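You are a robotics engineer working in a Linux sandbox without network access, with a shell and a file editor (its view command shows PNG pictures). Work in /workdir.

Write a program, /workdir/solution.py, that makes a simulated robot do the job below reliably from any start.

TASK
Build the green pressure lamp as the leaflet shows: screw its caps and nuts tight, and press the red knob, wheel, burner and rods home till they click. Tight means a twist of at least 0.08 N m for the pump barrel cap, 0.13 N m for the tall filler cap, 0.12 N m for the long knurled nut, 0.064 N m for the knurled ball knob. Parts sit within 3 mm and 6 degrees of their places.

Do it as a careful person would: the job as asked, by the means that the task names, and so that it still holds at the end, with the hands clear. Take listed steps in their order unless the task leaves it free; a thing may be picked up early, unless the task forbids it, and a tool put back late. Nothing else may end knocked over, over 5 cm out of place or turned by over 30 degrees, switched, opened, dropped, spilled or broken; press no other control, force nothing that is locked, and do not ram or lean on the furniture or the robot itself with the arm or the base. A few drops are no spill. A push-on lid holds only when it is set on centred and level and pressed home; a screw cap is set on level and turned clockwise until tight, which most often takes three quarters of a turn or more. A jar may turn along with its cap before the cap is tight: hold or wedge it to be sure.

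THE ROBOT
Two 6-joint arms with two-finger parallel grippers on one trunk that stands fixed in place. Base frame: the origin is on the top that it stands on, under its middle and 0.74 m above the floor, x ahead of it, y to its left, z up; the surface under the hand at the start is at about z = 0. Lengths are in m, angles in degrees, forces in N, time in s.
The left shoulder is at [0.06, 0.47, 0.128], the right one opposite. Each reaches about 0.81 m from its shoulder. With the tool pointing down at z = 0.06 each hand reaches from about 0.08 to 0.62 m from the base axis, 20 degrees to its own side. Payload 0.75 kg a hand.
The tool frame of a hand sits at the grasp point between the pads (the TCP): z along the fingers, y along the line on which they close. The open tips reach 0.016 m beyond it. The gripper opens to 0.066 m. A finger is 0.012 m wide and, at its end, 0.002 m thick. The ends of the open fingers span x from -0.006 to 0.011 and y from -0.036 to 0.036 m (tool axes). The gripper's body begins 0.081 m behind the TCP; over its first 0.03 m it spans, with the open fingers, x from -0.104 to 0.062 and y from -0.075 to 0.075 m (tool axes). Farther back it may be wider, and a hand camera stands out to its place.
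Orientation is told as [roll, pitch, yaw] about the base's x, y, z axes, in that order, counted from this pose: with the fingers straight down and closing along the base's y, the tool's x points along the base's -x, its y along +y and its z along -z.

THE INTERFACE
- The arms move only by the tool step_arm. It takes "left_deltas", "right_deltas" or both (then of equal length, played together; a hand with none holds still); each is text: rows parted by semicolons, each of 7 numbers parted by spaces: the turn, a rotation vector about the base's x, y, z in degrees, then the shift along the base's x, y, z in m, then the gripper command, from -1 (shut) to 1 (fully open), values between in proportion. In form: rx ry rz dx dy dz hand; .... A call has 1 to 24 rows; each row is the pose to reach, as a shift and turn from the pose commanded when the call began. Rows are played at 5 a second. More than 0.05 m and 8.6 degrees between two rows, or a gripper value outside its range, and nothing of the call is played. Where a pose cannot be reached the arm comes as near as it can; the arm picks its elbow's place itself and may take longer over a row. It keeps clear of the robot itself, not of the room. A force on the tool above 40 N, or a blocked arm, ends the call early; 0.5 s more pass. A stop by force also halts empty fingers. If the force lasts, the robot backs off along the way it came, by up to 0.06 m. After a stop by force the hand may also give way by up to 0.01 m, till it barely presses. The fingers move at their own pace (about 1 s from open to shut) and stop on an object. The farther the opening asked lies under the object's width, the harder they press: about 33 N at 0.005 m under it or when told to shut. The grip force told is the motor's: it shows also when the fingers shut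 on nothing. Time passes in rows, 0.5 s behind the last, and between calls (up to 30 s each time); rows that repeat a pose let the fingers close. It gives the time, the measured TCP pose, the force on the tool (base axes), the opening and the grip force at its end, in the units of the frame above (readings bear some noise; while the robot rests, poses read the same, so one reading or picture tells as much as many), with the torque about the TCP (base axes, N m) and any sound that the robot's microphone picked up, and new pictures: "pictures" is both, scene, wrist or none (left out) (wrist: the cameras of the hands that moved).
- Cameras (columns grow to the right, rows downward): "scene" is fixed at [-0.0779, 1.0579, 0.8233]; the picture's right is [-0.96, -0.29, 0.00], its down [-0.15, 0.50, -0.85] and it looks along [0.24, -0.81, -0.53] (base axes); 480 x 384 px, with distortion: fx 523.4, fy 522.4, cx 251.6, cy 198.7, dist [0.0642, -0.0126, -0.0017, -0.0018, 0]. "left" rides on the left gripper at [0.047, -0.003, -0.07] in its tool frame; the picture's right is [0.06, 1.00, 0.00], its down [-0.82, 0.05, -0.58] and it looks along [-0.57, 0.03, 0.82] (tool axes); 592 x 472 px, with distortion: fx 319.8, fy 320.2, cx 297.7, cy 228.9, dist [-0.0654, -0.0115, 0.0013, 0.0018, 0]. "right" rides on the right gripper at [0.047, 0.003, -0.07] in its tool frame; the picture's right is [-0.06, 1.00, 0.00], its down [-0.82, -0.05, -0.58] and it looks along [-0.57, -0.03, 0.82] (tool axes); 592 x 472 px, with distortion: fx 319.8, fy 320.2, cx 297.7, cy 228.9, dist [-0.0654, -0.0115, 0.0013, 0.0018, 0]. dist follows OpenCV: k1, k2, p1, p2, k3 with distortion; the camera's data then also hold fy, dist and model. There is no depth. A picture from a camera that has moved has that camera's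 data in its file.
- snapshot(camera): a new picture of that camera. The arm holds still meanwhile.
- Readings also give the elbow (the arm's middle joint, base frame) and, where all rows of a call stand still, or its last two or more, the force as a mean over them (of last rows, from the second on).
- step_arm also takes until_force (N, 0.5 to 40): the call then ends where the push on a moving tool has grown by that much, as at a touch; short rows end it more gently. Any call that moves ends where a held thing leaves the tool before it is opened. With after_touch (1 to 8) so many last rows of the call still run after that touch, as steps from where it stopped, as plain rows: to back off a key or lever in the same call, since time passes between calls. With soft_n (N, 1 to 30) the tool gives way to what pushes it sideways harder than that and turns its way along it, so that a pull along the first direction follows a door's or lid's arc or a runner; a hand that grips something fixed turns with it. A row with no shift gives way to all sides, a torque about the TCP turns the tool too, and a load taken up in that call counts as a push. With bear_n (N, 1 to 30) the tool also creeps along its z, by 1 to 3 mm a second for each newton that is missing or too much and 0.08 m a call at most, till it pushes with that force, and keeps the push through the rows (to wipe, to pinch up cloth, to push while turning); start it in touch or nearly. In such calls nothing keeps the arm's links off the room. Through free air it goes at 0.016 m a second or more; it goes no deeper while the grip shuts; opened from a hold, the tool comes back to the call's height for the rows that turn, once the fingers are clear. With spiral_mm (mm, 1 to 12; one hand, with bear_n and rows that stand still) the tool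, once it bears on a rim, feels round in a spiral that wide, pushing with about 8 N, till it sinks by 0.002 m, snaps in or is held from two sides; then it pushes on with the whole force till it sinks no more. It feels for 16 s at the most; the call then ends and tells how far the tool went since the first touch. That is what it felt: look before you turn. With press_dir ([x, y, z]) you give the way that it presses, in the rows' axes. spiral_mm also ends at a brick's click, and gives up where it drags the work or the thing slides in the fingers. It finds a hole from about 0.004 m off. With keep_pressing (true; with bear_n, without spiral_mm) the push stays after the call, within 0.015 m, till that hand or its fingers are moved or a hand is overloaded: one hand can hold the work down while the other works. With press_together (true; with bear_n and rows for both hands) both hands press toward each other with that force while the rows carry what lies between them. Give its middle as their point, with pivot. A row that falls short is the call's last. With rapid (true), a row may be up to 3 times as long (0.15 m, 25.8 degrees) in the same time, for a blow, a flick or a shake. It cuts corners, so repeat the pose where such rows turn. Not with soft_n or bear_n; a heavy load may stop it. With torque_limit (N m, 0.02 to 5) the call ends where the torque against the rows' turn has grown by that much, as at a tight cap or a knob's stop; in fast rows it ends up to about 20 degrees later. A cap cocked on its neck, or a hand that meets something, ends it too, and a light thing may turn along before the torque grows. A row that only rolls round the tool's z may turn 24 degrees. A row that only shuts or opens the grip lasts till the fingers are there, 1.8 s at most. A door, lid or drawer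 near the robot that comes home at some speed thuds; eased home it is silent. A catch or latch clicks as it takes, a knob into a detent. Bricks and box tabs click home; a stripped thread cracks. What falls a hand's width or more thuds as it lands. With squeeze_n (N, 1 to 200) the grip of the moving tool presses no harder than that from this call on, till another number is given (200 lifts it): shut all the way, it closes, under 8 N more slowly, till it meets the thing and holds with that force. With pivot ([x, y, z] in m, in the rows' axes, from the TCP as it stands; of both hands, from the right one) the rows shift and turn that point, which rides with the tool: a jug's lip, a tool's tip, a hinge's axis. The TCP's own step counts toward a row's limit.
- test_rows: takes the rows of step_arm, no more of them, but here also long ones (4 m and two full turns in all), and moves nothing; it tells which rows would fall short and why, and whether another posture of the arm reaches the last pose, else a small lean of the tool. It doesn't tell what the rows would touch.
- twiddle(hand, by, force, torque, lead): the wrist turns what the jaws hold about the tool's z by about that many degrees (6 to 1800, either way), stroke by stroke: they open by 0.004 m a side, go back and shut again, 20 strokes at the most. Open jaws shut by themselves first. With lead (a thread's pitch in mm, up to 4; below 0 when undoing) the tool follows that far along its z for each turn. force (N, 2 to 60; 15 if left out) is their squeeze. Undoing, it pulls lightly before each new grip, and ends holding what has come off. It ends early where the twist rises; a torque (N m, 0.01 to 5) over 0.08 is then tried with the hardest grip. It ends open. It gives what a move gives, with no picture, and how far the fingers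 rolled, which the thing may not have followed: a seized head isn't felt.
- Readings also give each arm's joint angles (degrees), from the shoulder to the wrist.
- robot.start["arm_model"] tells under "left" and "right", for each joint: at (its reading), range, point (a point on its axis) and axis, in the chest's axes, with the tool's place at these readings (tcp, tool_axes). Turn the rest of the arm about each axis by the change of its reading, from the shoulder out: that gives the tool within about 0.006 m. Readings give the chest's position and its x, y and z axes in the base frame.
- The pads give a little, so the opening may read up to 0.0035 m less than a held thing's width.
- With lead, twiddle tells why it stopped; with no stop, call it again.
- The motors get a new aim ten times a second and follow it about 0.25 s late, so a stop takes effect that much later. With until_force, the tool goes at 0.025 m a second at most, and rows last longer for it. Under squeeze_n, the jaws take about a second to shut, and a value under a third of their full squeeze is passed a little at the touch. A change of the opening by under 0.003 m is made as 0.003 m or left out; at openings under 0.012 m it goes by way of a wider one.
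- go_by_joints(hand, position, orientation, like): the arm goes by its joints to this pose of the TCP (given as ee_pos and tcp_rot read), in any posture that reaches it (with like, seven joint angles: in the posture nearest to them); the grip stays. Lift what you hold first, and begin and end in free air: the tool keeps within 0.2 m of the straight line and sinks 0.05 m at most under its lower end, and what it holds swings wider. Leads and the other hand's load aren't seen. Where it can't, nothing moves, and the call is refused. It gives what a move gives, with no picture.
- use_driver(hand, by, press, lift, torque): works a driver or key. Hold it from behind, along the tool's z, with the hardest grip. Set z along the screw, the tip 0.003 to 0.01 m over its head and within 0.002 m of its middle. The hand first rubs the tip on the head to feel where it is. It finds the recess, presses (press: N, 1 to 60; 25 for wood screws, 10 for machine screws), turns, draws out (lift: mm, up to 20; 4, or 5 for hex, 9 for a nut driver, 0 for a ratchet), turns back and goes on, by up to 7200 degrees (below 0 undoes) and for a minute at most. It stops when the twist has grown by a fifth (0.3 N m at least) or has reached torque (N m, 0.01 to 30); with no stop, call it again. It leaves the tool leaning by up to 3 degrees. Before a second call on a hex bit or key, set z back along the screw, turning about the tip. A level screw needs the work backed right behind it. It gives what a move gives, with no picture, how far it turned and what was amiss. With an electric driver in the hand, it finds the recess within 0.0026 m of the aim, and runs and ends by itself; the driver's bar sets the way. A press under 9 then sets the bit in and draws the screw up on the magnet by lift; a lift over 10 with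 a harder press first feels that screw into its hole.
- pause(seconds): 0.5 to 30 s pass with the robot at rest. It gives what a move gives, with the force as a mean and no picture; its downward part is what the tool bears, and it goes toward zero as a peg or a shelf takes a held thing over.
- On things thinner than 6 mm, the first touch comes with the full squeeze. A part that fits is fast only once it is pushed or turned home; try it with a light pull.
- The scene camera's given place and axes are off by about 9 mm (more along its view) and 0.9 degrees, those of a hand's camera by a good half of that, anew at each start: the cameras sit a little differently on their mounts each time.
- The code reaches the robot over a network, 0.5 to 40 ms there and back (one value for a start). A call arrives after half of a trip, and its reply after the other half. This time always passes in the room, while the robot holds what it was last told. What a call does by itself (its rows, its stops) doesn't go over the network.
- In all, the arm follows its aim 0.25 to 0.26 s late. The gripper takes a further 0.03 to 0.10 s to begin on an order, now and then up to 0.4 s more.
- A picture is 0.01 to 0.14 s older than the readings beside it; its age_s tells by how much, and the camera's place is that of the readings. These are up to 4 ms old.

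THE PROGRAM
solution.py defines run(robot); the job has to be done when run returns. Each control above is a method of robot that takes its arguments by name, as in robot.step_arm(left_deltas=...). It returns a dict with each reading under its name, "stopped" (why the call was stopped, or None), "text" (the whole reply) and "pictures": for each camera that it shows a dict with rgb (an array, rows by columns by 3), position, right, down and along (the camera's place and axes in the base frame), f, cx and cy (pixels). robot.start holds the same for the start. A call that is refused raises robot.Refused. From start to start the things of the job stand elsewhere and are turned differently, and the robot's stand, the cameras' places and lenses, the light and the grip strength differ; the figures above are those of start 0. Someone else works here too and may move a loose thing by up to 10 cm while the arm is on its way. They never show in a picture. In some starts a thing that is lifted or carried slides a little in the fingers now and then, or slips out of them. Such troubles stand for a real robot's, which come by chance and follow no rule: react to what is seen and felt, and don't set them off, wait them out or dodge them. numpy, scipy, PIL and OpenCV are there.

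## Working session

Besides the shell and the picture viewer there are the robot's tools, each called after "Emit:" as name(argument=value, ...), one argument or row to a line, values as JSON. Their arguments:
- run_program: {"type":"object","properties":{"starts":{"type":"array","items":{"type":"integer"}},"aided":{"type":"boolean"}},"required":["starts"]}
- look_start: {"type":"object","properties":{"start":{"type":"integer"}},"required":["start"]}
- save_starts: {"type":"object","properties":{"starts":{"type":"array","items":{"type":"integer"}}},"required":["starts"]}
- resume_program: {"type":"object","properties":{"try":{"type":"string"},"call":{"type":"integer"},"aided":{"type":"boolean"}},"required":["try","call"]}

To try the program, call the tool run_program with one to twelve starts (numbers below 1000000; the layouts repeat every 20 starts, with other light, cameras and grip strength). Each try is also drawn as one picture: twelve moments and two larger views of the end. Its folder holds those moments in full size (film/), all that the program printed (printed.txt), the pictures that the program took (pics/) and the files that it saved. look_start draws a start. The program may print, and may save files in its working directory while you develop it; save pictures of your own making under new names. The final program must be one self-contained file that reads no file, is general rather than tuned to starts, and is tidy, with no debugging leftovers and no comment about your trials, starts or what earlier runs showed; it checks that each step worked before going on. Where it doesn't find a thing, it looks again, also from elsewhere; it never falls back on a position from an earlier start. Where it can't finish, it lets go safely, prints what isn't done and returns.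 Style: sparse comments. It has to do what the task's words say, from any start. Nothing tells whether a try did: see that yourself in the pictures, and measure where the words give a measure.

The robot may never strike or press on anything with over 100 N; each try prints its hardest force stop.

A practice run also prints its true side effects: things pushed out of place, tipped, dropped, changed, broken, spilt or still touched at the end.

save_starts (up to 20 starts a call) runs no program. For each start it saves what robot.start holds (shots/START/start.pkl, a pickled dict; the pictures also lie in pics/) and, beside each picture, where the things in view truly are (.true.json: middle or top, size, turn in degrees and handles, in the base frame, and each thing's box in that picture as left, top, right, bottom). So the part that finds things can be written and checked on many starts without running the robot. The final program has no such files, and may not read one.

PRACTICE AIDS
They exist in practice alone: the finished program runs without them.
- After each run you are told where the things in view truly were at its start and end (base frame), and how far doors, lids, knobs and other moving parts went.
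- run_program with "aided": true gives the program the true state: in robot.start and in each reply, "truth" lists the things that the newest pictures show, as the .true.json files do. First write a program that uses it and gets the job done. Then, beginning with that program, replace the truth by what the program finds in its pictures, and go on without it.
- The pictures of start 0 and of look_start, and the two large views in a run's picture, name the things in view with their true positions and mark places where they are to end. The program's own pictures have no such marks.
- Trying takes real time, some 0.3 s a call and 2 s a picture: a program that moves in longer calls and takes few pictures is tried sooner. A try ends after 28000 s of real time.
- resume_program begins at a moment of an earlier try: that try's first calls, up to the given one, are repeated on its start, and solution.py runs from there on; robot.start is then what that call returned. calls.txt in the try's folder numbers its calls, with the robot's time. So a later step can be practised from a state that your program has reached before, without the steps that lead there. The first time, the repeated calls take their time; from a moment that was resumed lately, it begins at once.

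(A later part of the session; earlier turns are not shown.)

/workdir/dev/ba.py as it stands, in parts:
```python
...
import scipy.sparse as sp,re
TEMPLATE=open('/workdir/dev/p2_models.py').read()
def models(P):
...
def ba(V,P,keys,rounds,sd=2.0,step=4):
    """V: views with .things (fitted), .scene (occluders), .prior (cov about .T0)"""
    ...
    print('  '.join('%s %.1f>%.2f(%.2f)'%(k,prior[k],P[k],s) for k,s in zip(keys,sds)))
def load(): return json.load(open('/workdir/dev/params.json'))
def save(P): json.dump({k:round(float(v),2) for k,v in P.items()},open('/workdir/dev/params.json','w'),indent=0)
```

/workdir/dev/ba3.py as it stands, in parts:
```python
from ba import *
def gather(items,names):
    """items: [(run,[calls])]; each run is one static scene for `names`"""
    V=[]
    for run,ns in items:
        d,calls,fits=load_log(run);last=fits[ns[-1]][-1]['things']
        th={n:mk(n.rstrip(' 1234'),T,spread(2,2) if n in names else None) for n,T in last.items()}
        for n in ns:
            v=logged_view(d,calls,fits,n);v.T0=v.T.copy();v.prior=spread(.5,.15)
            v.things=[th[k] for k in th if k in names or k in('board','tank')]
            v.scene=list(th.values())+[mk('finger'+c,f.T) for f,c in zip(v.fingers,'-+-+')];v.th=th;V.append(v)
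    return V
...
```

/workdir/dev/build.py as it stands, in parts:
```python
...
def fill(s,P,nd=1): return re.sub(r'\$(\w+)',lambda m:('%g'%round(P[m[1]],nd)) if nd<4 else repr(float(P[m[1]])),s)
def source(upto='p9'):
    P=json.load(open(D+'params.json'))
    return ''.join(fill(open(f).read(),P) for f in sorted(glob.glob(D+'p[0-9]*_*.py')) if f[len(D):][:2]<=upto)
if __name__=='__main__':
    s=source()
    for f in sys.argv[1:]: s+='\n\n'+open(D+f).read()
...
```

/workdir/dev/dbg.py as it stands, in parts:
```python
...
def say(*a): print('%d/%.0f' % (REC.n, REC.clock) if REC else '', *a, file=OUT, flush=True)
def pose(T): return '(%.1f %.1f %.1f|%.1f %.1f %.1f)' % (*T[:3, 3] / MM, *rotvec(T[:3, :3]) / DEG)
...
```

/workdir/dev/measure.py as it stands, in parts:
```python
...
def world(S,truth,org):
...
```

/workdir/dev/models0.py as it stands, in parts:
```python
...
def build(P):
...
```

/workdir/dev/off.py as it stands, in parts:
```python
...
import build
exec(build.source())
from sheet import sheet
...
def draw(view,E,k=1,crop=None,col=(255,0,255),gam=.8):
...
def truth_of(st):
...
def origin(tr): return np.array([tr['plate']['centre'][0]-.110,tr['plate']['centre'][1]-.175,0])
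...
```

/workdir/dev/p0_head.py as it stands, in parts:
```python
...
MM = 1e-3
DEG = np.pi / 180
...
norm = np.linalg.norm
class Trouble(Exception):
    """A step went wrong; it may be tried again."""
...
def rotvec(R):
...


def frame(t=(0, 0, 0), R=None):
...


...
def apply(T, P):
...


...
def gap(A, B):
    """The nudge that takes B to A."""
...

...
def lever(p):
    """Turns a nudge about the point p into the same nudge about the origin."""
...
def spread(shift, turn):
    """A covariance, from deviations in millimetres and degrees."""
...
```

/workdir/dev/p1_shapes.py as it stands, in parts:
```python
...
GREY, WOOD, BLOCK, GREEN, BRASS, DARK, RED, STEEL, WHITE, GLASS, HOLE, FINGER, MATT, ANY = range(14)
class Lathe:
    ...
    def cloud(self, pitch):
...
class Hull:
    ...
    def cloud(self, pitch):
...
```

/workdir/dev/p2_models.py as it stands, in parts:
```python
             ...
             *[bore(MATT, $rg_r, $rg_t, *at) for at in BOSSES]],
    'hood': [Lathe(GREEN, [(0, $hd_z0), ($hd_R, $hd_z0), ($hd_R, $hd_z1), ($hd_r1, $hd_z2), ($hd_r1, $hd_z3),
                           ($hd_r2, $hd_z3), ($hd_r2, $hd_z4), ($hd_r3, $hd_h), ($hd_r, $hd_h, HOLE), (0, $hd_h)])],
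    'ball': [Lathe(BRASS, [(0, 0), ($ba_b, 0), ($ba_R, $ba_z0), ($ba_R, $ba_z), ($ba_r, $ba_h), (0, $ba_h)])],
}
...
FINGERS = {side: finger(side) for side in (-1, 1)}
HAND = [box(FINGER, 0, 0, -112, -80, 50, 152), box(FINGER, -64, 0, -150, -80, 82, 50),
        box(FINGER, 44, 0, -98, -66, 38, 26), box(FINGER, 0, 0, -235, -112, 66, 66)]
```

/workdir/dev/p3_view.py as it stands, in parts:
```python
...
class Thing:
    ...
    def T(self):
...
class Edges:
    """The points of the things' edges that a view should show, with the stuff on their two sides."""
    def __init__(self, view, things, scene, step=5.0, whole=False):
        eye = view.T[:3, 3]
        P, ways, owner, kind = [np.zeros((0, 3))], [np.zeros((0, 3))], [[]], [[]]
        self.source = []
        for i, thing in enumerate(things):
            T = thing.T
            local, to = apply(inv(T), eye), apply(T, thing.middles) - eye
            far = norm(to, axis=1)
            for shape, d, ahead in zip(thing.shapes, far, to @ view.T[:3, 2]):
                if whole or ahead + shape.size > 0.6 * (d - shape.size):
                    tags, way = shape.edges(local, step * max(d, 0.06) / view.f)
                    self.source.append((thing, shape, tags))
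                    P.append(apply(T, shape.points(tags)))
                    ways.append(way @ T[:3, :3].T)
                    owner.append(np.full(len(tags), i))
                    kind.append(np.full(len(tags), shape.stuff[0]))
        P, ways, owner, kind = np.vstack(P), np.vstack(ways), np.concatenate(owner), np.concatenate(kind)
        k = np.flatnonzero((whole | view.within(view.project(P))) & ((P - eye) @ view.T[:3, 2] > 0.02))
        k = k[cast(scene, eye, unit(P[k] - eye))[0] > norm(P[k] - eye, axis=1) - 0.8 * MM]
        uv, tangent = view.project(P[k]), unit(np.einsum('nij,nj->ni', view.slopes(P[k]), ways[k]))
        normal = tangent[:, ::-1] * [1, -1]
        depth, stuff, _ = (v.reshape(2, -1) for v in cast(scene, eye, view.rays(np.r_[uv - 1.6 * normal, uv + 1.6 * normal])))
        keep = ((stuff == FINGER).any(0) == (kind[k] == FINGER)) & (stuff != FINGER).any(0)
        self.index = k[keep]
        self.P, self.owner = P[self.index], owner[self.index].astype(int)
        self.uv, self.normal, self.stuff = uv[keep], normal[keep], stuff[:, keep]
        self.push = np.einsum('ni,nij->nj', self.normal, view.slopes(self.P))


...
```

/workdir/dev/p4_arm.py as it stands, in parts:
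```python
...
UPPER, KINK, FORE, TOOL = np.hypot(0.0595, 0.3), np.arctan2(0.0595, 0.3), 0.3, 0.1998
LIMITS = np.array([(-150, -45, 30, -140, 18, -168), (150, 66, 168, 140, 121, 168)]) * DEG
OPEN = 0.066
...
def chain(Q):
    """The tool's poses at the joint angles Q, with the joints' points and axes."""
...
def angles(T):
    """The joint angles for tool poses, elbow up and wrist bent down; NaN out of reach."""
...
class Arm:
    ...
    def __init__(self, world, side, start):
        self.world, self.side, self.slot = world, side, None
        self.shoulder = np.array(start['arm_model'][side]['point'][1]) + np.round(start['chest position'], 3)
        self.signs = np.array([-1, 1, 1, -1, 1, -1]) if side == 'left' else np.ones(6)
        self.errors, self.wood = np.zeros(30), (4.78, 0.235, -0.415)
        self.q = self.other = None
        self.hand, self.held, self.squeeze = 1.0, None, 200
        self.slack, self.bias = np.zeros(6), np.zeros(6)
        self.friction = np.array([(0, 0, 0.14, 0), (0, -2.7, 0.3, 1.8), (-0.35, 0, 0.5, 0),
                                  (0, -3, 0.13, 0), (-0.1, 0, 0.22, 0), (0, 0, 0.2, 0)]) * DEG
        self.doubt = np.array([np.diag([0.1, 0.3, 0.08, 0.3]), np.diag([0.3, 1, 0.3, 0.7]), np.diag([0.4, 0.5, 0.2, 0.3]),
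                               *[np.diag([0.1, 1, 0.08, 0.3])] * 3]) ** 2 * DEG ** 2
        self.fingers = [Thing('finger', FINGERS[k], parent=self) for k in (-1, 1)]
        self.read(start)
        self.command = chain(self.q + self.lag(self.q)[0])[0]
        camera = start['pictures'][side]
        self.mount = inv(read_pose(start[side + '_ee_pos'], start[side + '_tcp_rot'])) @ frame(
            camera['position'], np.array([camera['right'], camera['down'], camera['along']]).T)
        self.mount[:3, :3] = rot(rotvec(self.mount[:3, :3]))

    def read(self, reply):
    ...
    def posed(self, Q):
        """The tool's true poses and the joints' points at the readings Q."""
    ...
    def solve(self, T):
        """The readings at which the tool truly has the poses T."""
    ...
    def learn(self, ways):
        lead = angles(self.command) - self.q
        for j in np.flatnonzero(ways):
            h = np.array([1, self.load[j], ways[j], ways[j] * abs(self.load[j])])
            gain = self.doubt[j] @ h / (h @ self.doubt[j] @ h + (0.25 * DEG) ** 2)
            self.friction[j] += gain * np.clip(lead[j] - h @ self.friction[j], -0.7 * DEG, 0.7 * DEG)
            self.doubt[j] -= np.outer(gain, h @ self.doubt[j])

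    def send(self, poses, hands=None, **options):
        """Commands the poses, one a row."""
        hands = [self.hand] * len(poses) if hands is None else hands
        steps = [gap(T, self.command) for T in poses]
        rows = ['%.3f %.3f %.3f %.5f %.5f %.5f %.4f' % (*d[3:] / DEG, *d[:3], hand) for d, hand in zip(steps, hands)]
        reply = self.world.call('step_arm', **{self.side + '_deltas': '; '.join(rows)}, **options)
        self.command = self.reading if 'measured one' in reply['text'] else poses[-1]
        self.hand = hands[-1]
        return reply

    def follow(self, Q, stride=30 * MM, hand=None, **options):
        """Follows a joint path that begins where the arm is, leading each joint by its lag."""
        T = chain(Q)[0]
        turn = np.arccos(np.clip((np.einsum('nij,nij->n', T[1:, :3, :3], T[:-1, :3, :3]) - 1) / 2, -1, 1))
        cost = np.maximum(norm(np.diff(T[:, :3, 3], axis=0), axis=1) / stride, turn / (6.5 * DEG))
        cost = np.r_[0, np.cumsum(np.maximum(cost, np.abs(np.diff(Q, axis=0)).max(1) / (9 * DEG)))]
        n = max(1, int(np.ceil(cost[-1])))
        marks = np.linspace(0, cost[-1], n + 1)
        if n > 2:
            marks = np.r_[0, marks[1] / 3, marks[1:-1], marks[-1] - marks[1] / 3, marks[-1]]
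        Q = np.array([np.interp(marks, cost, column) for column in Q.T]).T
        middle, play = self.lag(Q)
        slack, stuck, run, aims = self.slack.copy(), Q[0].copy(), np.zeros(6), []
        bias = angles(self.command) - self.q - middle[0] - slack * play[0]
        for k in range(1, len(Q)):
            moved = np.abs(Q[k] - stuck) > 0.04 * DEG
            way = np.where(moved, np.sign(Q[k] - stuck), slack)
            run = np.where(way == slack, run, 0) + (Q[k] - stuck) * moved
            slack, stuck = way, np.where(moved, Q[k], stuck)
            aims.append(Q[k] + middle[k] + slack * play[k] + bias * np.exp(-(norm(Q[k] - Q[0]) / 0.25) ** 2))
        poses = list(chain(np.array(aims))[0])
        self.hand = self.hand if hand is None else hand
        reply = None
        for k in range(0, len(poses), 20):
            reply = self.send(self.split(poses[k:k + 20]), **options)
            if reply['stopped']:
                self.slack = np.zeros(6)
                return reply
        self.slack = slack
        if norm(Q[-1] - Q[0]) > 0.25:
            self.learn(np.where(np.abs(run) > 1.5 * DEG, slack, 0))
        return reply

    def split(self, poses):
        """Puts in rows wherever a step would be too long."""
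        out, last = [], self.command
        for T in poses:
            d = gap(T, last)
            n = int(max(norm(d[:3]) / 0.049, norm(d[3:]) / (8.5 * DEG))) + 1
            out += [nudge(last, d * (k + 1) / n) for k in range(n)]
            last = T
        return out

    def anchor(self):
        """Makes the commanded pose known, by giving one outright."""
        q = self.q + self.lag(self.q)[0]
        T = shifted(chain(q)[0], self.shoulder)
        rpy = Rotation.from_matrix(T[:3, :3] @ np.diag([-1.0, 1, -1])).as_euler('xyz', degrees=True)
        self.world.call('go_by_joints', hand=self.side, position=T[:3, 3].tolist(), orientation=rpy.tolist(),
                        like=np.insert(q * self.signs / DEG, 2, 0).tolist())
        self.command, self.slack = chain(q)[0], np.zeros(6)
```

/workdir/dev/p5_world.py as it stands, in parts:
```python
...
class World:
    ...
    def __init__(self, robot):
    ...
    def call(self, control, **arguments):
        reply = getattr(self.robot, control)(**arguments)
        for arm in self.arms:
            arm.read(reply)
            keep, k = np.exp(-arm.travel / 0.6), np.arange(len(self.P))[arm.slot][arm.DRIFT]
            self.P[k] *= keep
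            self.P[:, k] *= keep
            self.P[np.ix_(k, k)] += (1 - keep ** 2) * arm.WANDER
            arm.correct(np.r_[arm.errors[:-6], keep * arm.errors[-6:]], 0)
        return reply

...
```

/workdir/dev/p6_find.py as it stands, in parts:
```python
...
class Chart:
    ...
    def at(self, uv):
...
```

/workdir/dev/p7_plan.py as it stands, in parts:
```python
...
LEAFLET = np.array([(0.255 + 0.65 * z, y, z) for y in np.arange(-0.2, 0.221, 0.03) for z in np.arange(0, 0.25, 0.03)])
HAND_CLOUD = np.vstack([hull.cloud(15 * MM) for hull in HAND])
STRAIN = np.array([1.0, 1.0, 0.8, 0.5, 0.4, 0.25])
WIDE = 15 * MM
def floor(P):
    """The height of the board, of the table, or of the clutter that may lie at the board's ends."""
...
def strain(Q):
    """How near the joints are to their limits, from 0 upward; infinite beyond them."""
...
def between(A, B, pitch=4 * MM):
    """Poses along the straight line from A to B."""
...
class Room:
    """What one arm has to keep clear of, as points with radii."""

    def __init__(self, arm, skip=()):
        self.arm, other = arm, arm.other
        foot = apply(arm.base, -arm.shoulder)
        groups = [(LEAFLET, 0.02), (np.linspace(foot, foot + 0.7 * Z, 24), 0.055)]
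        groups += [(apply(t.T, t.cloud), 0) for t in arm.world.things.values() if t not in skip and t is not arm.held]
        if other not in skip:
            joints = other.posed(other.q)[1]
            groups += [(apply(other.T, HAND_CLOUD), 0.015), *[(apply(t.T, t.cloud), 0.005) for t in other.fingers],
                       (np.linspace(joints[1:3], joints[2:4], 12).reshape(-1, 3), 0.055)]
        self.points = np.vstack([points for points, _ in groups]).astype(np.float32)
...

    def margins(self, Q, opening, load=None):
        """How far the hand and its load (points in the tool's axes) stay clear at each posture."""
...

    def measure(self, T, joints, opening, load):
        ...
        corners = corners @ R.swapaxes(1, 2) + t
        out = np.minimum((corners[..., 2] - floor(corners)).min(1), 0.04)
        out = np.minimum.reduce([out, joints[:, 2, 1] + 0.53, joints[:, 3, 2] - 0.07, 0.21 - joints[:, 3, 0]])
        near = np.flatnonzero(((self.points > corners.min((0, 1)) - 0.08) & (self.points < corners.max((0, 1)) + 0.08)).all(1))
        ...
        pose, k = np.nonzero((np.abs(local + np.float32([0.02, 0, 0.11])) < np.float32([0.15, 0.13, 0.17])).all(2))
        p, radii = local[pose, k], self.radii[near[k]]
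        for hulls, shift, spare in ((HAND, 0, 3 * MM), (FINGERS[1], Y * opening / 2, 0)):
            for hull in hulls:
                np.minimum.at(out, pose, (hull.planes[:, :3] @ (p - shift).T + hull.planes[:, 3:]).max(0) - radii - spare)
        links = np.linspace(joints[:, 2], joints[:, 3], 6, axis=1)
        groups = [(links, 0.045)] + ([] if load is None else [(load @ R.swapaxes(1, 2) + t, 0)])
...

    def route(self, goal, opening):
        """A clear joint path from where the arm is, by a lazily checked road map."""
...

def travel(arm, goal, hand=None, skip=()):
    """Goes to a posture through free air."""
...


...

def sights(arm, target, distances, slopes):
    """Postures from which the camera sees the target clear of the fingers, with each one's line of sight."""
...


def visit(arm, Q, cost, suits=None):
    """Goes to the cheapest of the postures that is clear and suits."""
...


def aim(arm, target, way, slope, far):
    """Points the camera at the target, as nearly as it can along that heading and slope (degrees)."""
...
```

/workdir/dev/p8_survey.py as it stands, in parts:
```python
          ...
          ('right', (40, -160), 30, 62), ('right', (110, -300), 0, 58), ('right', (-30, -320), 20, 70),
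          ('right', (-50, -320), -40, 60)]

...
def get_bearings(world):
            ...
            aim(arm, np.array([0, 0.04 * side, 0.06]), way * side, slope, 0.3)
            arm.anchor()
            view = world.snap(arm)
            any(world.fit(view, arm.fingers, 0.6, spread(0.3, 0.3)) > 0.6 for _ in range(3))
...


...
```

View /tmp/a.png

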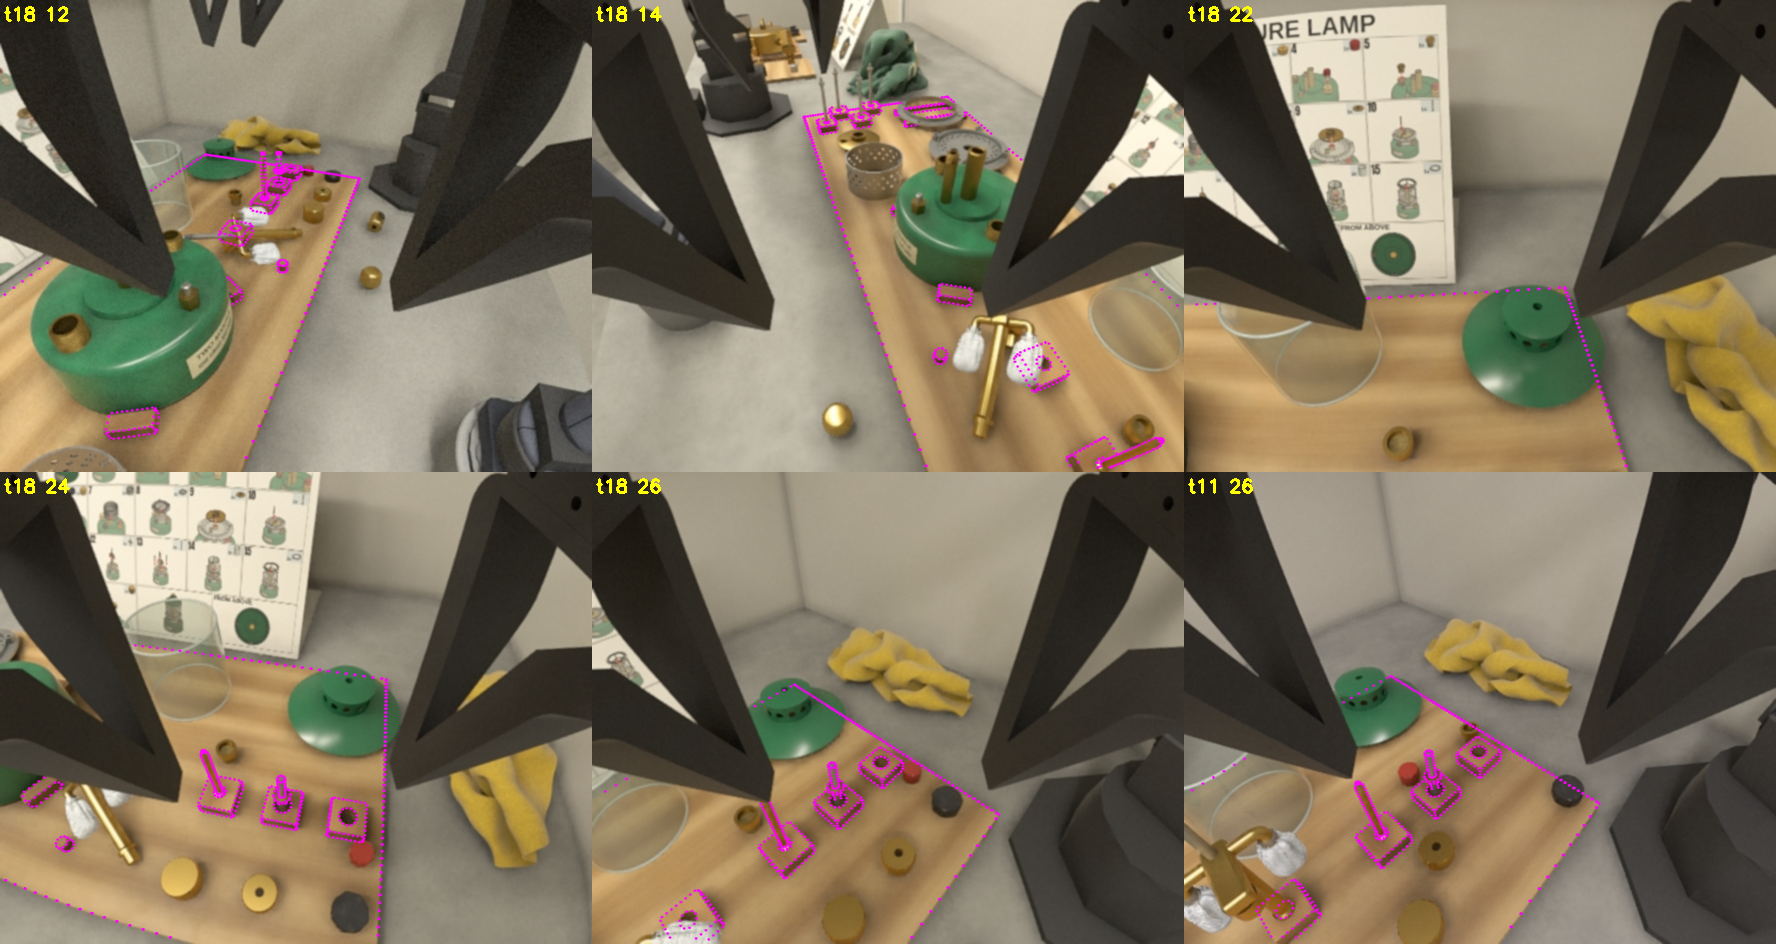

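```bash
cd /workdir/dev; python - <<'E'
import json
s=open('p2_models.py').read()
s=s.replace("[(0, 0), ($ba_b, 0), ($ba_R, $ba_z0), ($ba_R, $ba_z), ($ba_r, $ba_h), (0, $ba_h)]","[(0, 0), ($ba_b, 0), ($ba_R0, 4), ($ba_R, 11), ($ba_R2, 17.5), ($ba_r, $ba_h), (0, $ba_h)]")
open('p2_models.py','w').write(s)
P=json.load(open('params.json'))
for k in('ba_z0','ba_z'):P.pop(k)
P.update(ba_b=9,ba_R0=11,ba_R=12.2,ba_R2=11.3,ba_r=8.2)
json.dump(P,open('params.json','w'),indent=0)
s=open('p3_view.py').read()
s=s.replace("& (stuff != FINGER).any(0)\n","& ~np.isin(stuff, (FINGER, DARK)).all(0)\n")
open('p3_view.py','w').write(s)
E
OMP_NUM_THREADS=1 python - <<'E'
from ba3 import *
V=gather([('009_start11',[12,14,16,18,32,39,41]),('009_start12',[12,14,16,18,28,30,32,34,41])],['ball'])
for v in V: t=v.th['ball'];t.prior=spread([1,1,1e-3],1e-3);t.T0=frame(t.T0[:3,3]*[1,1,0]);t.local=t.T0.copy()
P=load();keys=[k for k in P if k[:3]=='ba_']
ba(V,P,keys,[(4,1),(3,.8),(3,.6)],0.7,2.5);save(P)
ims=[draw(v,Edges(v,[v.th['ball']],v.scene,3),4,(apply(v.th['ball'].T,Z*.011),110)) for v in V[1:7]]
V=gather([('009_start18',[18,20,22,24,26]),('009_start11',[18,20,22,24,26]),('009_start12',[18,20,22,24,26]),('009_start15',[18,20,22,24,26])],['hood','globe'])
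for v in V:
  for n in('hood','globe'):
    t=v.th[n];print(n,t.T[:3,3]*1e3) if v.n==26 and t.prior is not None else 0
for v in V:
  for n in('hood','globe'):
    t=v.th[n];t.prior=spread([1,1,1e-3],1e-3);t.T0=frame(np.r_[t.T0[:2,3],.012]);t.local=t.T0.copy()
keys=[k for k in P if k[:3] in('hd_','gl_')]
ba(V,P,keys,[(6,2),(4,1),(3,.8),(3,.6)],1.5,4)
json.dump(P,open('params_ba.json','w'))
big=[draw(v,Edges(v,[v.th['hood']],v.scene,4),3,(apply(v.th['hood'].T,Z*.025),220)) for v in (V[2],V[3],V[7])]
cv2.imwrite('/tmp/a.png',np.vstack([np.hstack(ims),np.hstack(big)]))
E
```

```text
round 4 1 q 0.567
round 3 0.8 q 0.568
round 3 0.6 q 0.568
ba_R 12.2>12.61(0.10)  ba_h 21.9>22.27(0.16)  ba_r 8.2>8.04(0.09)  ba_b 9.0>7.39(0.22)  ba_R0 11.0>10.79(0.12)  ba_R2 11.3>12.02(0.09)Traceback (most recent call last):
  File "<stdin>", line 10, in <module>
KeyError: 'hood'
```

View /tmp/a.png

```text
The path /tmp/a.png does not exist. Please provide a valid path.
```

```bash
cd /workdir/dev; sed -i 's/def gather(items,names):/def gather(items,names,at=None):/; s/last=fits\[ns\[-1\]\]/last=fits[at or ns[-1]]/' ba3.py
OMP_NUM_THREADS=1 python - <<'E'
from ba3 import *
V=gather([('009_start11',[12,14,16,18,32,39,41])],['ball'])
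P=load()
ims=[draw(v,Edges(v,[v.th['ball']],v.scene,3),4,(apply(v.th['ball'].T,Z*.011),110)) for v in V[1:7]]
V=gather([('009_start18',[18,20,22,24,26]),('009_start11',[18,20,22,24,26]),('009_start12',[18,20,22,24,26]),('009_start15',[18,20,22,24,26])],['hood','globe'],28)
for v in V[::5]:
  print([v.th[n].T[:3,3]*1e3 for n in('hood','globe')])
for v in V:
  for n in('hood','globe'):
    t=v.th[n];t.prior=spread([1,1,1e-3],1e-3);t.T0=frame(np.r_[t.T0[:2,3],.012]);t.local=t.T0.copy()
keys=[k for k in P if k[:3] in('hd_','gl_')]
ba(V,P,keys,[(6,2),(4,1),(3,.8),(3,.6)],1.5,4)
json.dump(P,open('params_ba.json','w'))
for s,v in zip((18,11,12,15),V[::5]):
  tr=truth_of(s);print([v.th[n].T[:3,3]*1e3 for n in('hood','globe')],[(np.array(tr[n]['centre'])-origin(tr))*1e3 for n in('hood','globe')])
big=[draw(v,Edges(v,[v.th['hood']],v.scene,4),3,(apply(v.th['hood'].T,Z*.025),220)) for v in (V[2],V[3],V[7])]
cv2.imwrite('/tmp/a.png',np.vstack([np.hstack(ims),np.hstack(big)]))
E
```

```text
[array([ 122.17, -359.61,   11.56]), array([ 120.34, -170.27,   11.89])]
[array([ 145.48, -345.44,   11.7 ]), array([ 105.94, -191.84,   12.1 ])]
[array([ 103.14, -359.44,   11.83]), array([ 124.09, -188.22,   11.67])]
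[array([ 110.42, -366.41,   11.77]), array([ 120.85, -169.97,   11.29])]
round 6 2 q 0.719
round 4 1 q 0.651
round 3 0.8 q 0.654
round 3 0.6 q 0.648
gl_R 49.1>49.23(0.02)  gl_h 99.2>98.41(0.04)  gl_r 46.5>46.49(0.02)  hd_R 65.4>65.49(0.05)  hd_h 52.9>52.45(0.18)  hd_r 3.9>3.87(0.09)  hd_r1 25.4>26.50(0.11)  hd_r2 29.0>28.97(0.04)  hd_r3 8.4>8.44(1.50)  hd_z0 8.0>7.97(0.16)  hd_z1 8.6>7.97(0.16)  hd_z2 27.0>24.08(0.24)  hd_z3 47.6>47.70(0.15)  hd_z4 48.3>47.70(0.15)
[array([ 122.27, -359.34,   12.  ]), array([ 120.63, -169.73,   12.  ])] [array([ 122., -359.,   39.]), array([ 120., -170.,   62.])]
[array([ 145.28, -345.45,   12.  ]), array([ 105.63, -191.82,   12.  ])] [array([ 145., -345.,   39.]), array([ 105., -192.,   62.])]
[array([ 103.26, -359.4 ,   12.  ]), array([ 123.66, -187.88,   12.  ])] [array([ 103., -359.,   39.]), array([ 123., -188.,   62.])]
[array([ 110.41, -366.34,   12.  ]), array([ 120.71, -169.69,   12.  ])] [array([ 110., -366.,   39.]), array([ 120., -170.,   62.])]
```

View /tmp/a.png

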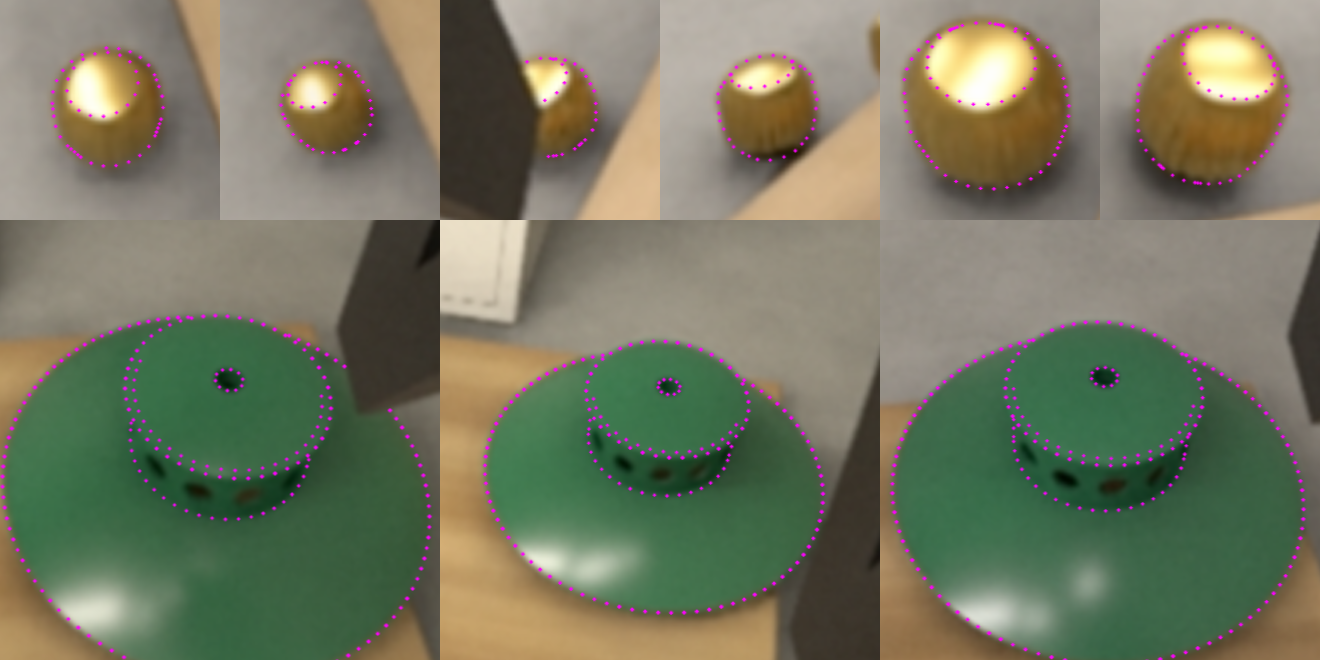

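```bash
cd /workdir/dev; python - <<'E'
import json
def sub(f,a,b,n=1):
    s=open(f).read();assert a in s,(f,a);open(f,'w').write(s.replace(a,b))
P=json.load(open('params.json'));P.update(hd_r1=26,hd_z2=24.6,hd_h=52.7,hd_f=44,gl_R=49.2,gl_h=99);json.dump(P,open('params.json','w'),indent=0)
sub('p2_models.py',"[(0, $hd_z0), ($hd_R, $hd_z0),","[(0, 0), ($hd_f, 0), ($hd_f, $hd_z0), ($hd_R, $hd_z0),")
sub('p4_arm.py',"[(-150, -45, 30, -140, 18, -168), (150, 66, 168, 140, 121, 168)]","[(-74, -45, 28, -140, 20, -166), (74, 66, 168, 140, 121, 166)]")
sub('p4_arm.py',"self.hand, self.held, self.squeeze = 1.0, None, 200","self.hand, self.held, self.sure = 1.0, None, False")
sub('p4_arm.py',"self.slack, self.bias = np.zeros(6), np.zeros(6)","self.slack = np.zeros(6)")
s=open('p4_arm.py').read()
a=s.index("    def send(");b=s.index("    def follow(")
s=s[:a]+'''    def send(self, poses, **options):
        """Commands the poses, one a row or more. Returns whether the arm was let through."""
        poses = self.split(poses)
        for k in range(0, len(poses), 24):
            steps = [gap(T, self.command) for T in poses[k:k + 24]]
            rows = ['%.3f %.3f %.3f %.5f %.5f %.5f %.4f' % (*d[3:] / DEG, *d[:3], self.hand) for d in steps]
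            reply = self.world.call('step_arm', **{self.side + '_deltas': '; '.join(rows)}, **options)
            self.command = poses[k:k + 24][-1]
            if reply['stopped'] or 'out of reach' in reply['text']:
                self.command, self.sure, self.slack = self.reading, False, np.zeros(6)
                return False
        return True

    def grip(self, opening, **options):
        self.hand = 2 * np.clip(opening / OPEN, 0, 1) - 1
        self.send([self.command], **options)

'''+s[b:]
a=s.index("        poses = list(chain(np.array(aims))[0])");b=s.index("    def split(")
s=s[:a]+'''        if not self.send(chain(np.array(aims))[0], **options):
            return False
        self.slack = slack
        if self.sure and norm(Q[-1] - Q[0]) > 0.25 and self.world.free:
            self.learn(np.where(np.abs(run) > 1.5 * DEG, slack, 0))
        return True

'''+s[b:]
s=s.replace("def follow(self, Q, stride=30 * MM, hand=None, **options):","def follow(self, Q, stride=30 * MM, learn=False, **options):")
s=s.replace("if self.sure and norm(Q[-1] - Q[0]) > 0.25 and self.world.free:","if learn and self.sure and norm(Q[-1] - Q[0]) > 0.25:")
s=s.replace("bias = angles(self.command) - self.q - middle[0] - slack * play[0]","bias = np.nan_to_num(angles(self.command) - self.q - middle[0] - slack * play[0])")
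s=s.replace("lead = angles(self.command) - self.q\n","lead = np.nan_to_num(angles(self.command) - self.q)\n")
a=s.index("        self.world.call('go_by_joints'")
s=s[:a]+'''        try:
            self.world.call('go_by_joints', hand=self.side, position=T[:3, 3].tolist(), orientation=rpy.tolist(),
                            like=np.insert(q * self.signs / DEG, 2, 0).tolist())
        except self.world.robot.Refused:
            return
        self.command, self.slack, self.sure = chain(q)[0], np.zeros(6), True
'''
open('p4_arm.py','w').write(s)
sub('p5_world.py',"        reply = getattr(self.robot, control)(**arguments)\n","        reply = getattr(self.robot, control)(**arguments)\n        self.sounds += [sound for sound in ('click', 'thud', 'crack') if sound in reply['text']]\n")

s=open('p7_plan.py').read()
a=s.index("    def __init__(self, arm, skip=()):");b=s.index("    def margins(")
s=s[:a]+'''    def __init__(self, arm, skip=(), close=(), postures=()):
        """The things in close may be come near to; postures are those that the other arm is going to take."""
        self.arm, other = arm, arm.other
        foot = apply(arm.base, -arm.shoulder)
        groups = [(LEAFLET, 0.02), (np.linspace(foot, foot + 0.7 * Z, 24), 0.055)]
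        groups += [(apply(t.T, t.cloud), 0) for t in arm.world.things.values() if t not in (*skip, *close, arm.held)]
        for q in [other.q] * (other not in skip) + list(postures):
            T, joints = other.posed(q)
            groups += [(apply(T, HAND_CLOUD), 0.01), *[(apply(T @ t.local, t.cloud[::2]), 0.003) for t in other.fingers],
                       (np.linspace(joints[1:3], joints[2:4], 12).reshape(-1, 3), 0.055)]
        self.strict = sum(len(points) for points, _ in groups)
        groups += [(apply(t.T, t.cloud), 0) for t in close]
        self.points = np.vstack([points for points, _ in groups]).astype(np.float32)
        self.radii = np.concatenate([np.full(len(points), radius) for points, radius in groups])
        self.tree = cKDTree(self.points)

'''+s[b:]
s=s.replace('''        out = np.minimum((corners[..., 2] - floor(corners)).min(1), 0.04)
''','''        out = corners[..., 2] - floor(corners)
        out[:, -32:] += 4 * MM * (out[:, -32:] > 1.2 * MM) * (self.strict < len(self.points))
        out = np.minimum(out.min(1), 0.04)
''')
s=s.replace('''        p, radii = local[pose, k], self.radii[near[k]]
        for hulls, shift, spare in ((HAND, 0, 3 * MM), (FINGERS[1], Y * opening / 2, 0)):
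            for hull in hulls:
                np.minimum.at(out, pose, (hull.planes[:, :3] @ (p - shift).T + hull.planes[:, 3:]).max(0) - radii - spare)
''','''        p, k = local[pose, k], near[k]
        far = np.minimum.reduce([(hull.planes[:, :3] @ (p - shift).T + hull.planes[:, 3:]).max(0) - spare
                                 for hulls, shift, spare in ((HAND, 0, 3 * MM), (FINGERS[1], Y * opening / 2, 0))
                                 for hull in hulls]) - self.radii[k]
        np.minimum.at(out, pose, far + 5 * MM * (k >= self.strict) * (far > 0.7 * MM))
''')
a=s.index("def travel(");b=s.index("def sights(")
s=s[:a]+'''def travel(arm, goal, opening=None):
    """Goes to a posture through free air."""
    path = Room(arm).route(goal, max(arm.opening, opening or 0))
    path[0] = arm.q
    if opening is not None:
        arm.hand = 2 * opening / OPEN - 1
    if not arm.follow(path, 30 * MM if arm.held is None else 24 * MM, True):
        raise Trouble(f'the {arm.side} arm was stopped on its way')
    if not arm.sure and Room(arm).margins(arm.q[None], arm.opening)[0] > 12 * MM:
        arm.anchor()


def line(arm, goal, stride=15 * MM):
    """Moves the tool straight to a pose."""
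    Q = arm.solve(between(arm.T, goal))
    if not np.isfinite(Q).all() or np.abs(np.diff(Q, axis=0)).max() > 20 * DEG:
        raise Trouble(f'the {arm.side} arm cannot reach that far')
    if not arm.follow(Q - Q[0] + arm.q, stride):
        raise Trouble(f'the {arm.side} arm was stopped')


def steer(arm, goal, point, steps=5):
    """Creeps to the goal, minding most where a point of the tool gets to, and sparing joints that would turn back."""
    weight = 1 / np.r_[0.15 * MM, 0.15 * MM, 0.5 * MM, 0.3 * DEG, 0.3 * DEG, 0.4 * DEG]
    for _ in range(steps):
        e = weight * gap(goal @ frame(point), arm.T @ frame(point))
        J = weight[:, None] * lever(-arm.T[:3, :3] @ point) @ np.kron(np.eye(2), arm.base[:3, :3]) @ arm.J
        least, best = e @ e - 4, None
        for free in np.array(list(itertools.product((0, 1), repeat=6))[1:]):
            dq = np.linalg.solve((J * free).T @ (J * free) + np.eye(6) / DEG ** 2, (J * free).T @ e)
            cost = norm(J @ dq - e) ** 2 + free @ ((np.sign(dq) != arm.slack) * [2, 30, 15, 2, 3, 1] + 0.2)
            if cost < least:
                least, best = cost, dq
        say('     steer', e / weight / np.r_[[MM] * 3, [DEG] * 3], None if best is None else best / DEG, arm.slack)  #D
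        if best is None:
            return
        if not arm.follow(np.array([arm.q, arm.q + best]), 8 * MM):
            raise Trouble(f'the {arm.side} arm was stopped')


'''+s[b:]
a=s.index("def visit(");b=s.index("def aim(")
s=s[:a]+'''def visit(arm, Q, cost, postures=(), suits=None):
    """Goes to the cheapest of the postures Q that is clear and suits."""
    room = Room(arm, postures=postures)
    order = np.argsort(cost + 0.6 * strain(Q) + 0.15 * norm((Q - arm.q) * STRAIN, axis=1))[:1200]
    for k in np.array_split(order, len(order) // 24 + 1):
        for i in k[room.margins(Q[k], OPEN) > WIDE + 8 * MM]:
            if suits is None or suits(i):
                return travel(arm, Q[i], OPEN)
    raise Trouble(f'the {arm.side} arm finds no place to look from')


'''+s[b:]
open('p7_plan.py','w').write(s)
sub('p8_survey.py',"            arm.anchor()\n","")
sub('p8_survey.py',"('right', (-50, -320), -40, 60)]","('right', (-50, -320), -40, 60), ('right', (40, -350), -50, 65)]")
s=open('build.py').read()
s=s.replace("def source(upto='p9'):","def source(upto='pz',dev=True):").replace("p[0-9]*_*.py","p[0-9a-z]_*.py")
s=s.replace("    return ''.join(","    s=''.join(").replace("<=upto)\n","<=upto)\n    return s if dev else ''.join(l for l in s.splitlines(True) if not l.rstrip().endswith('#D'))\n").replace("s=source()","s=source(dev=len(sys.argv)>1)")
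open('build.py','w').write(s)
sub('off.py',"exec(build.source())","say=lambda *a:None\ndef pose(T): return '(%.1f %.1f %.1f|%.1f %.1f %.1f)' % (*T[:3, 3] / MM, *rotvec(T[:3, :3]) / DEG)\nexec(build.source())")
E
cat build.py; ls p*
```

```text
import re,json,glob,sys
D='/workdir/dev/'
def fill(s,P,nd=1): return re.sub(r'\$(\w+)',lambda m:('%g'%round(P[m[1]],nd)) if nd<4 else repr(float(P[m[1]])),s)
def source(upto='pz',dev=True):
    P=json.load(open(D+'params.json'))
    s=''.join(fill(open(f).read(),P) for f in sorted(glob.glob(D+'p[0-9a-z]_*.py')) if f[len(D):][:2]<=upto)
    return s if dev else ''.join(l for l in s.splitlines(True) if not l.rstrip().endswith('#D'))
if __name__=='__main__':
    s=source(dev=len(sys.argv)>1)
    for f in sys.argv[1:]: s+='\n\n'+open(D+f).read()
    compile(s,'solution.py','exec');open('/workdir/solution.py','w').write(s);print(len(s.split('\n')),'lines')
p0_head.py
p1_shapes.py
p2_models.py
p3_view.py
p4_arm.py
p5_world.py
p6_find.py
p7_plan.py
p8_survey.py
params.json
params_ba.json
```

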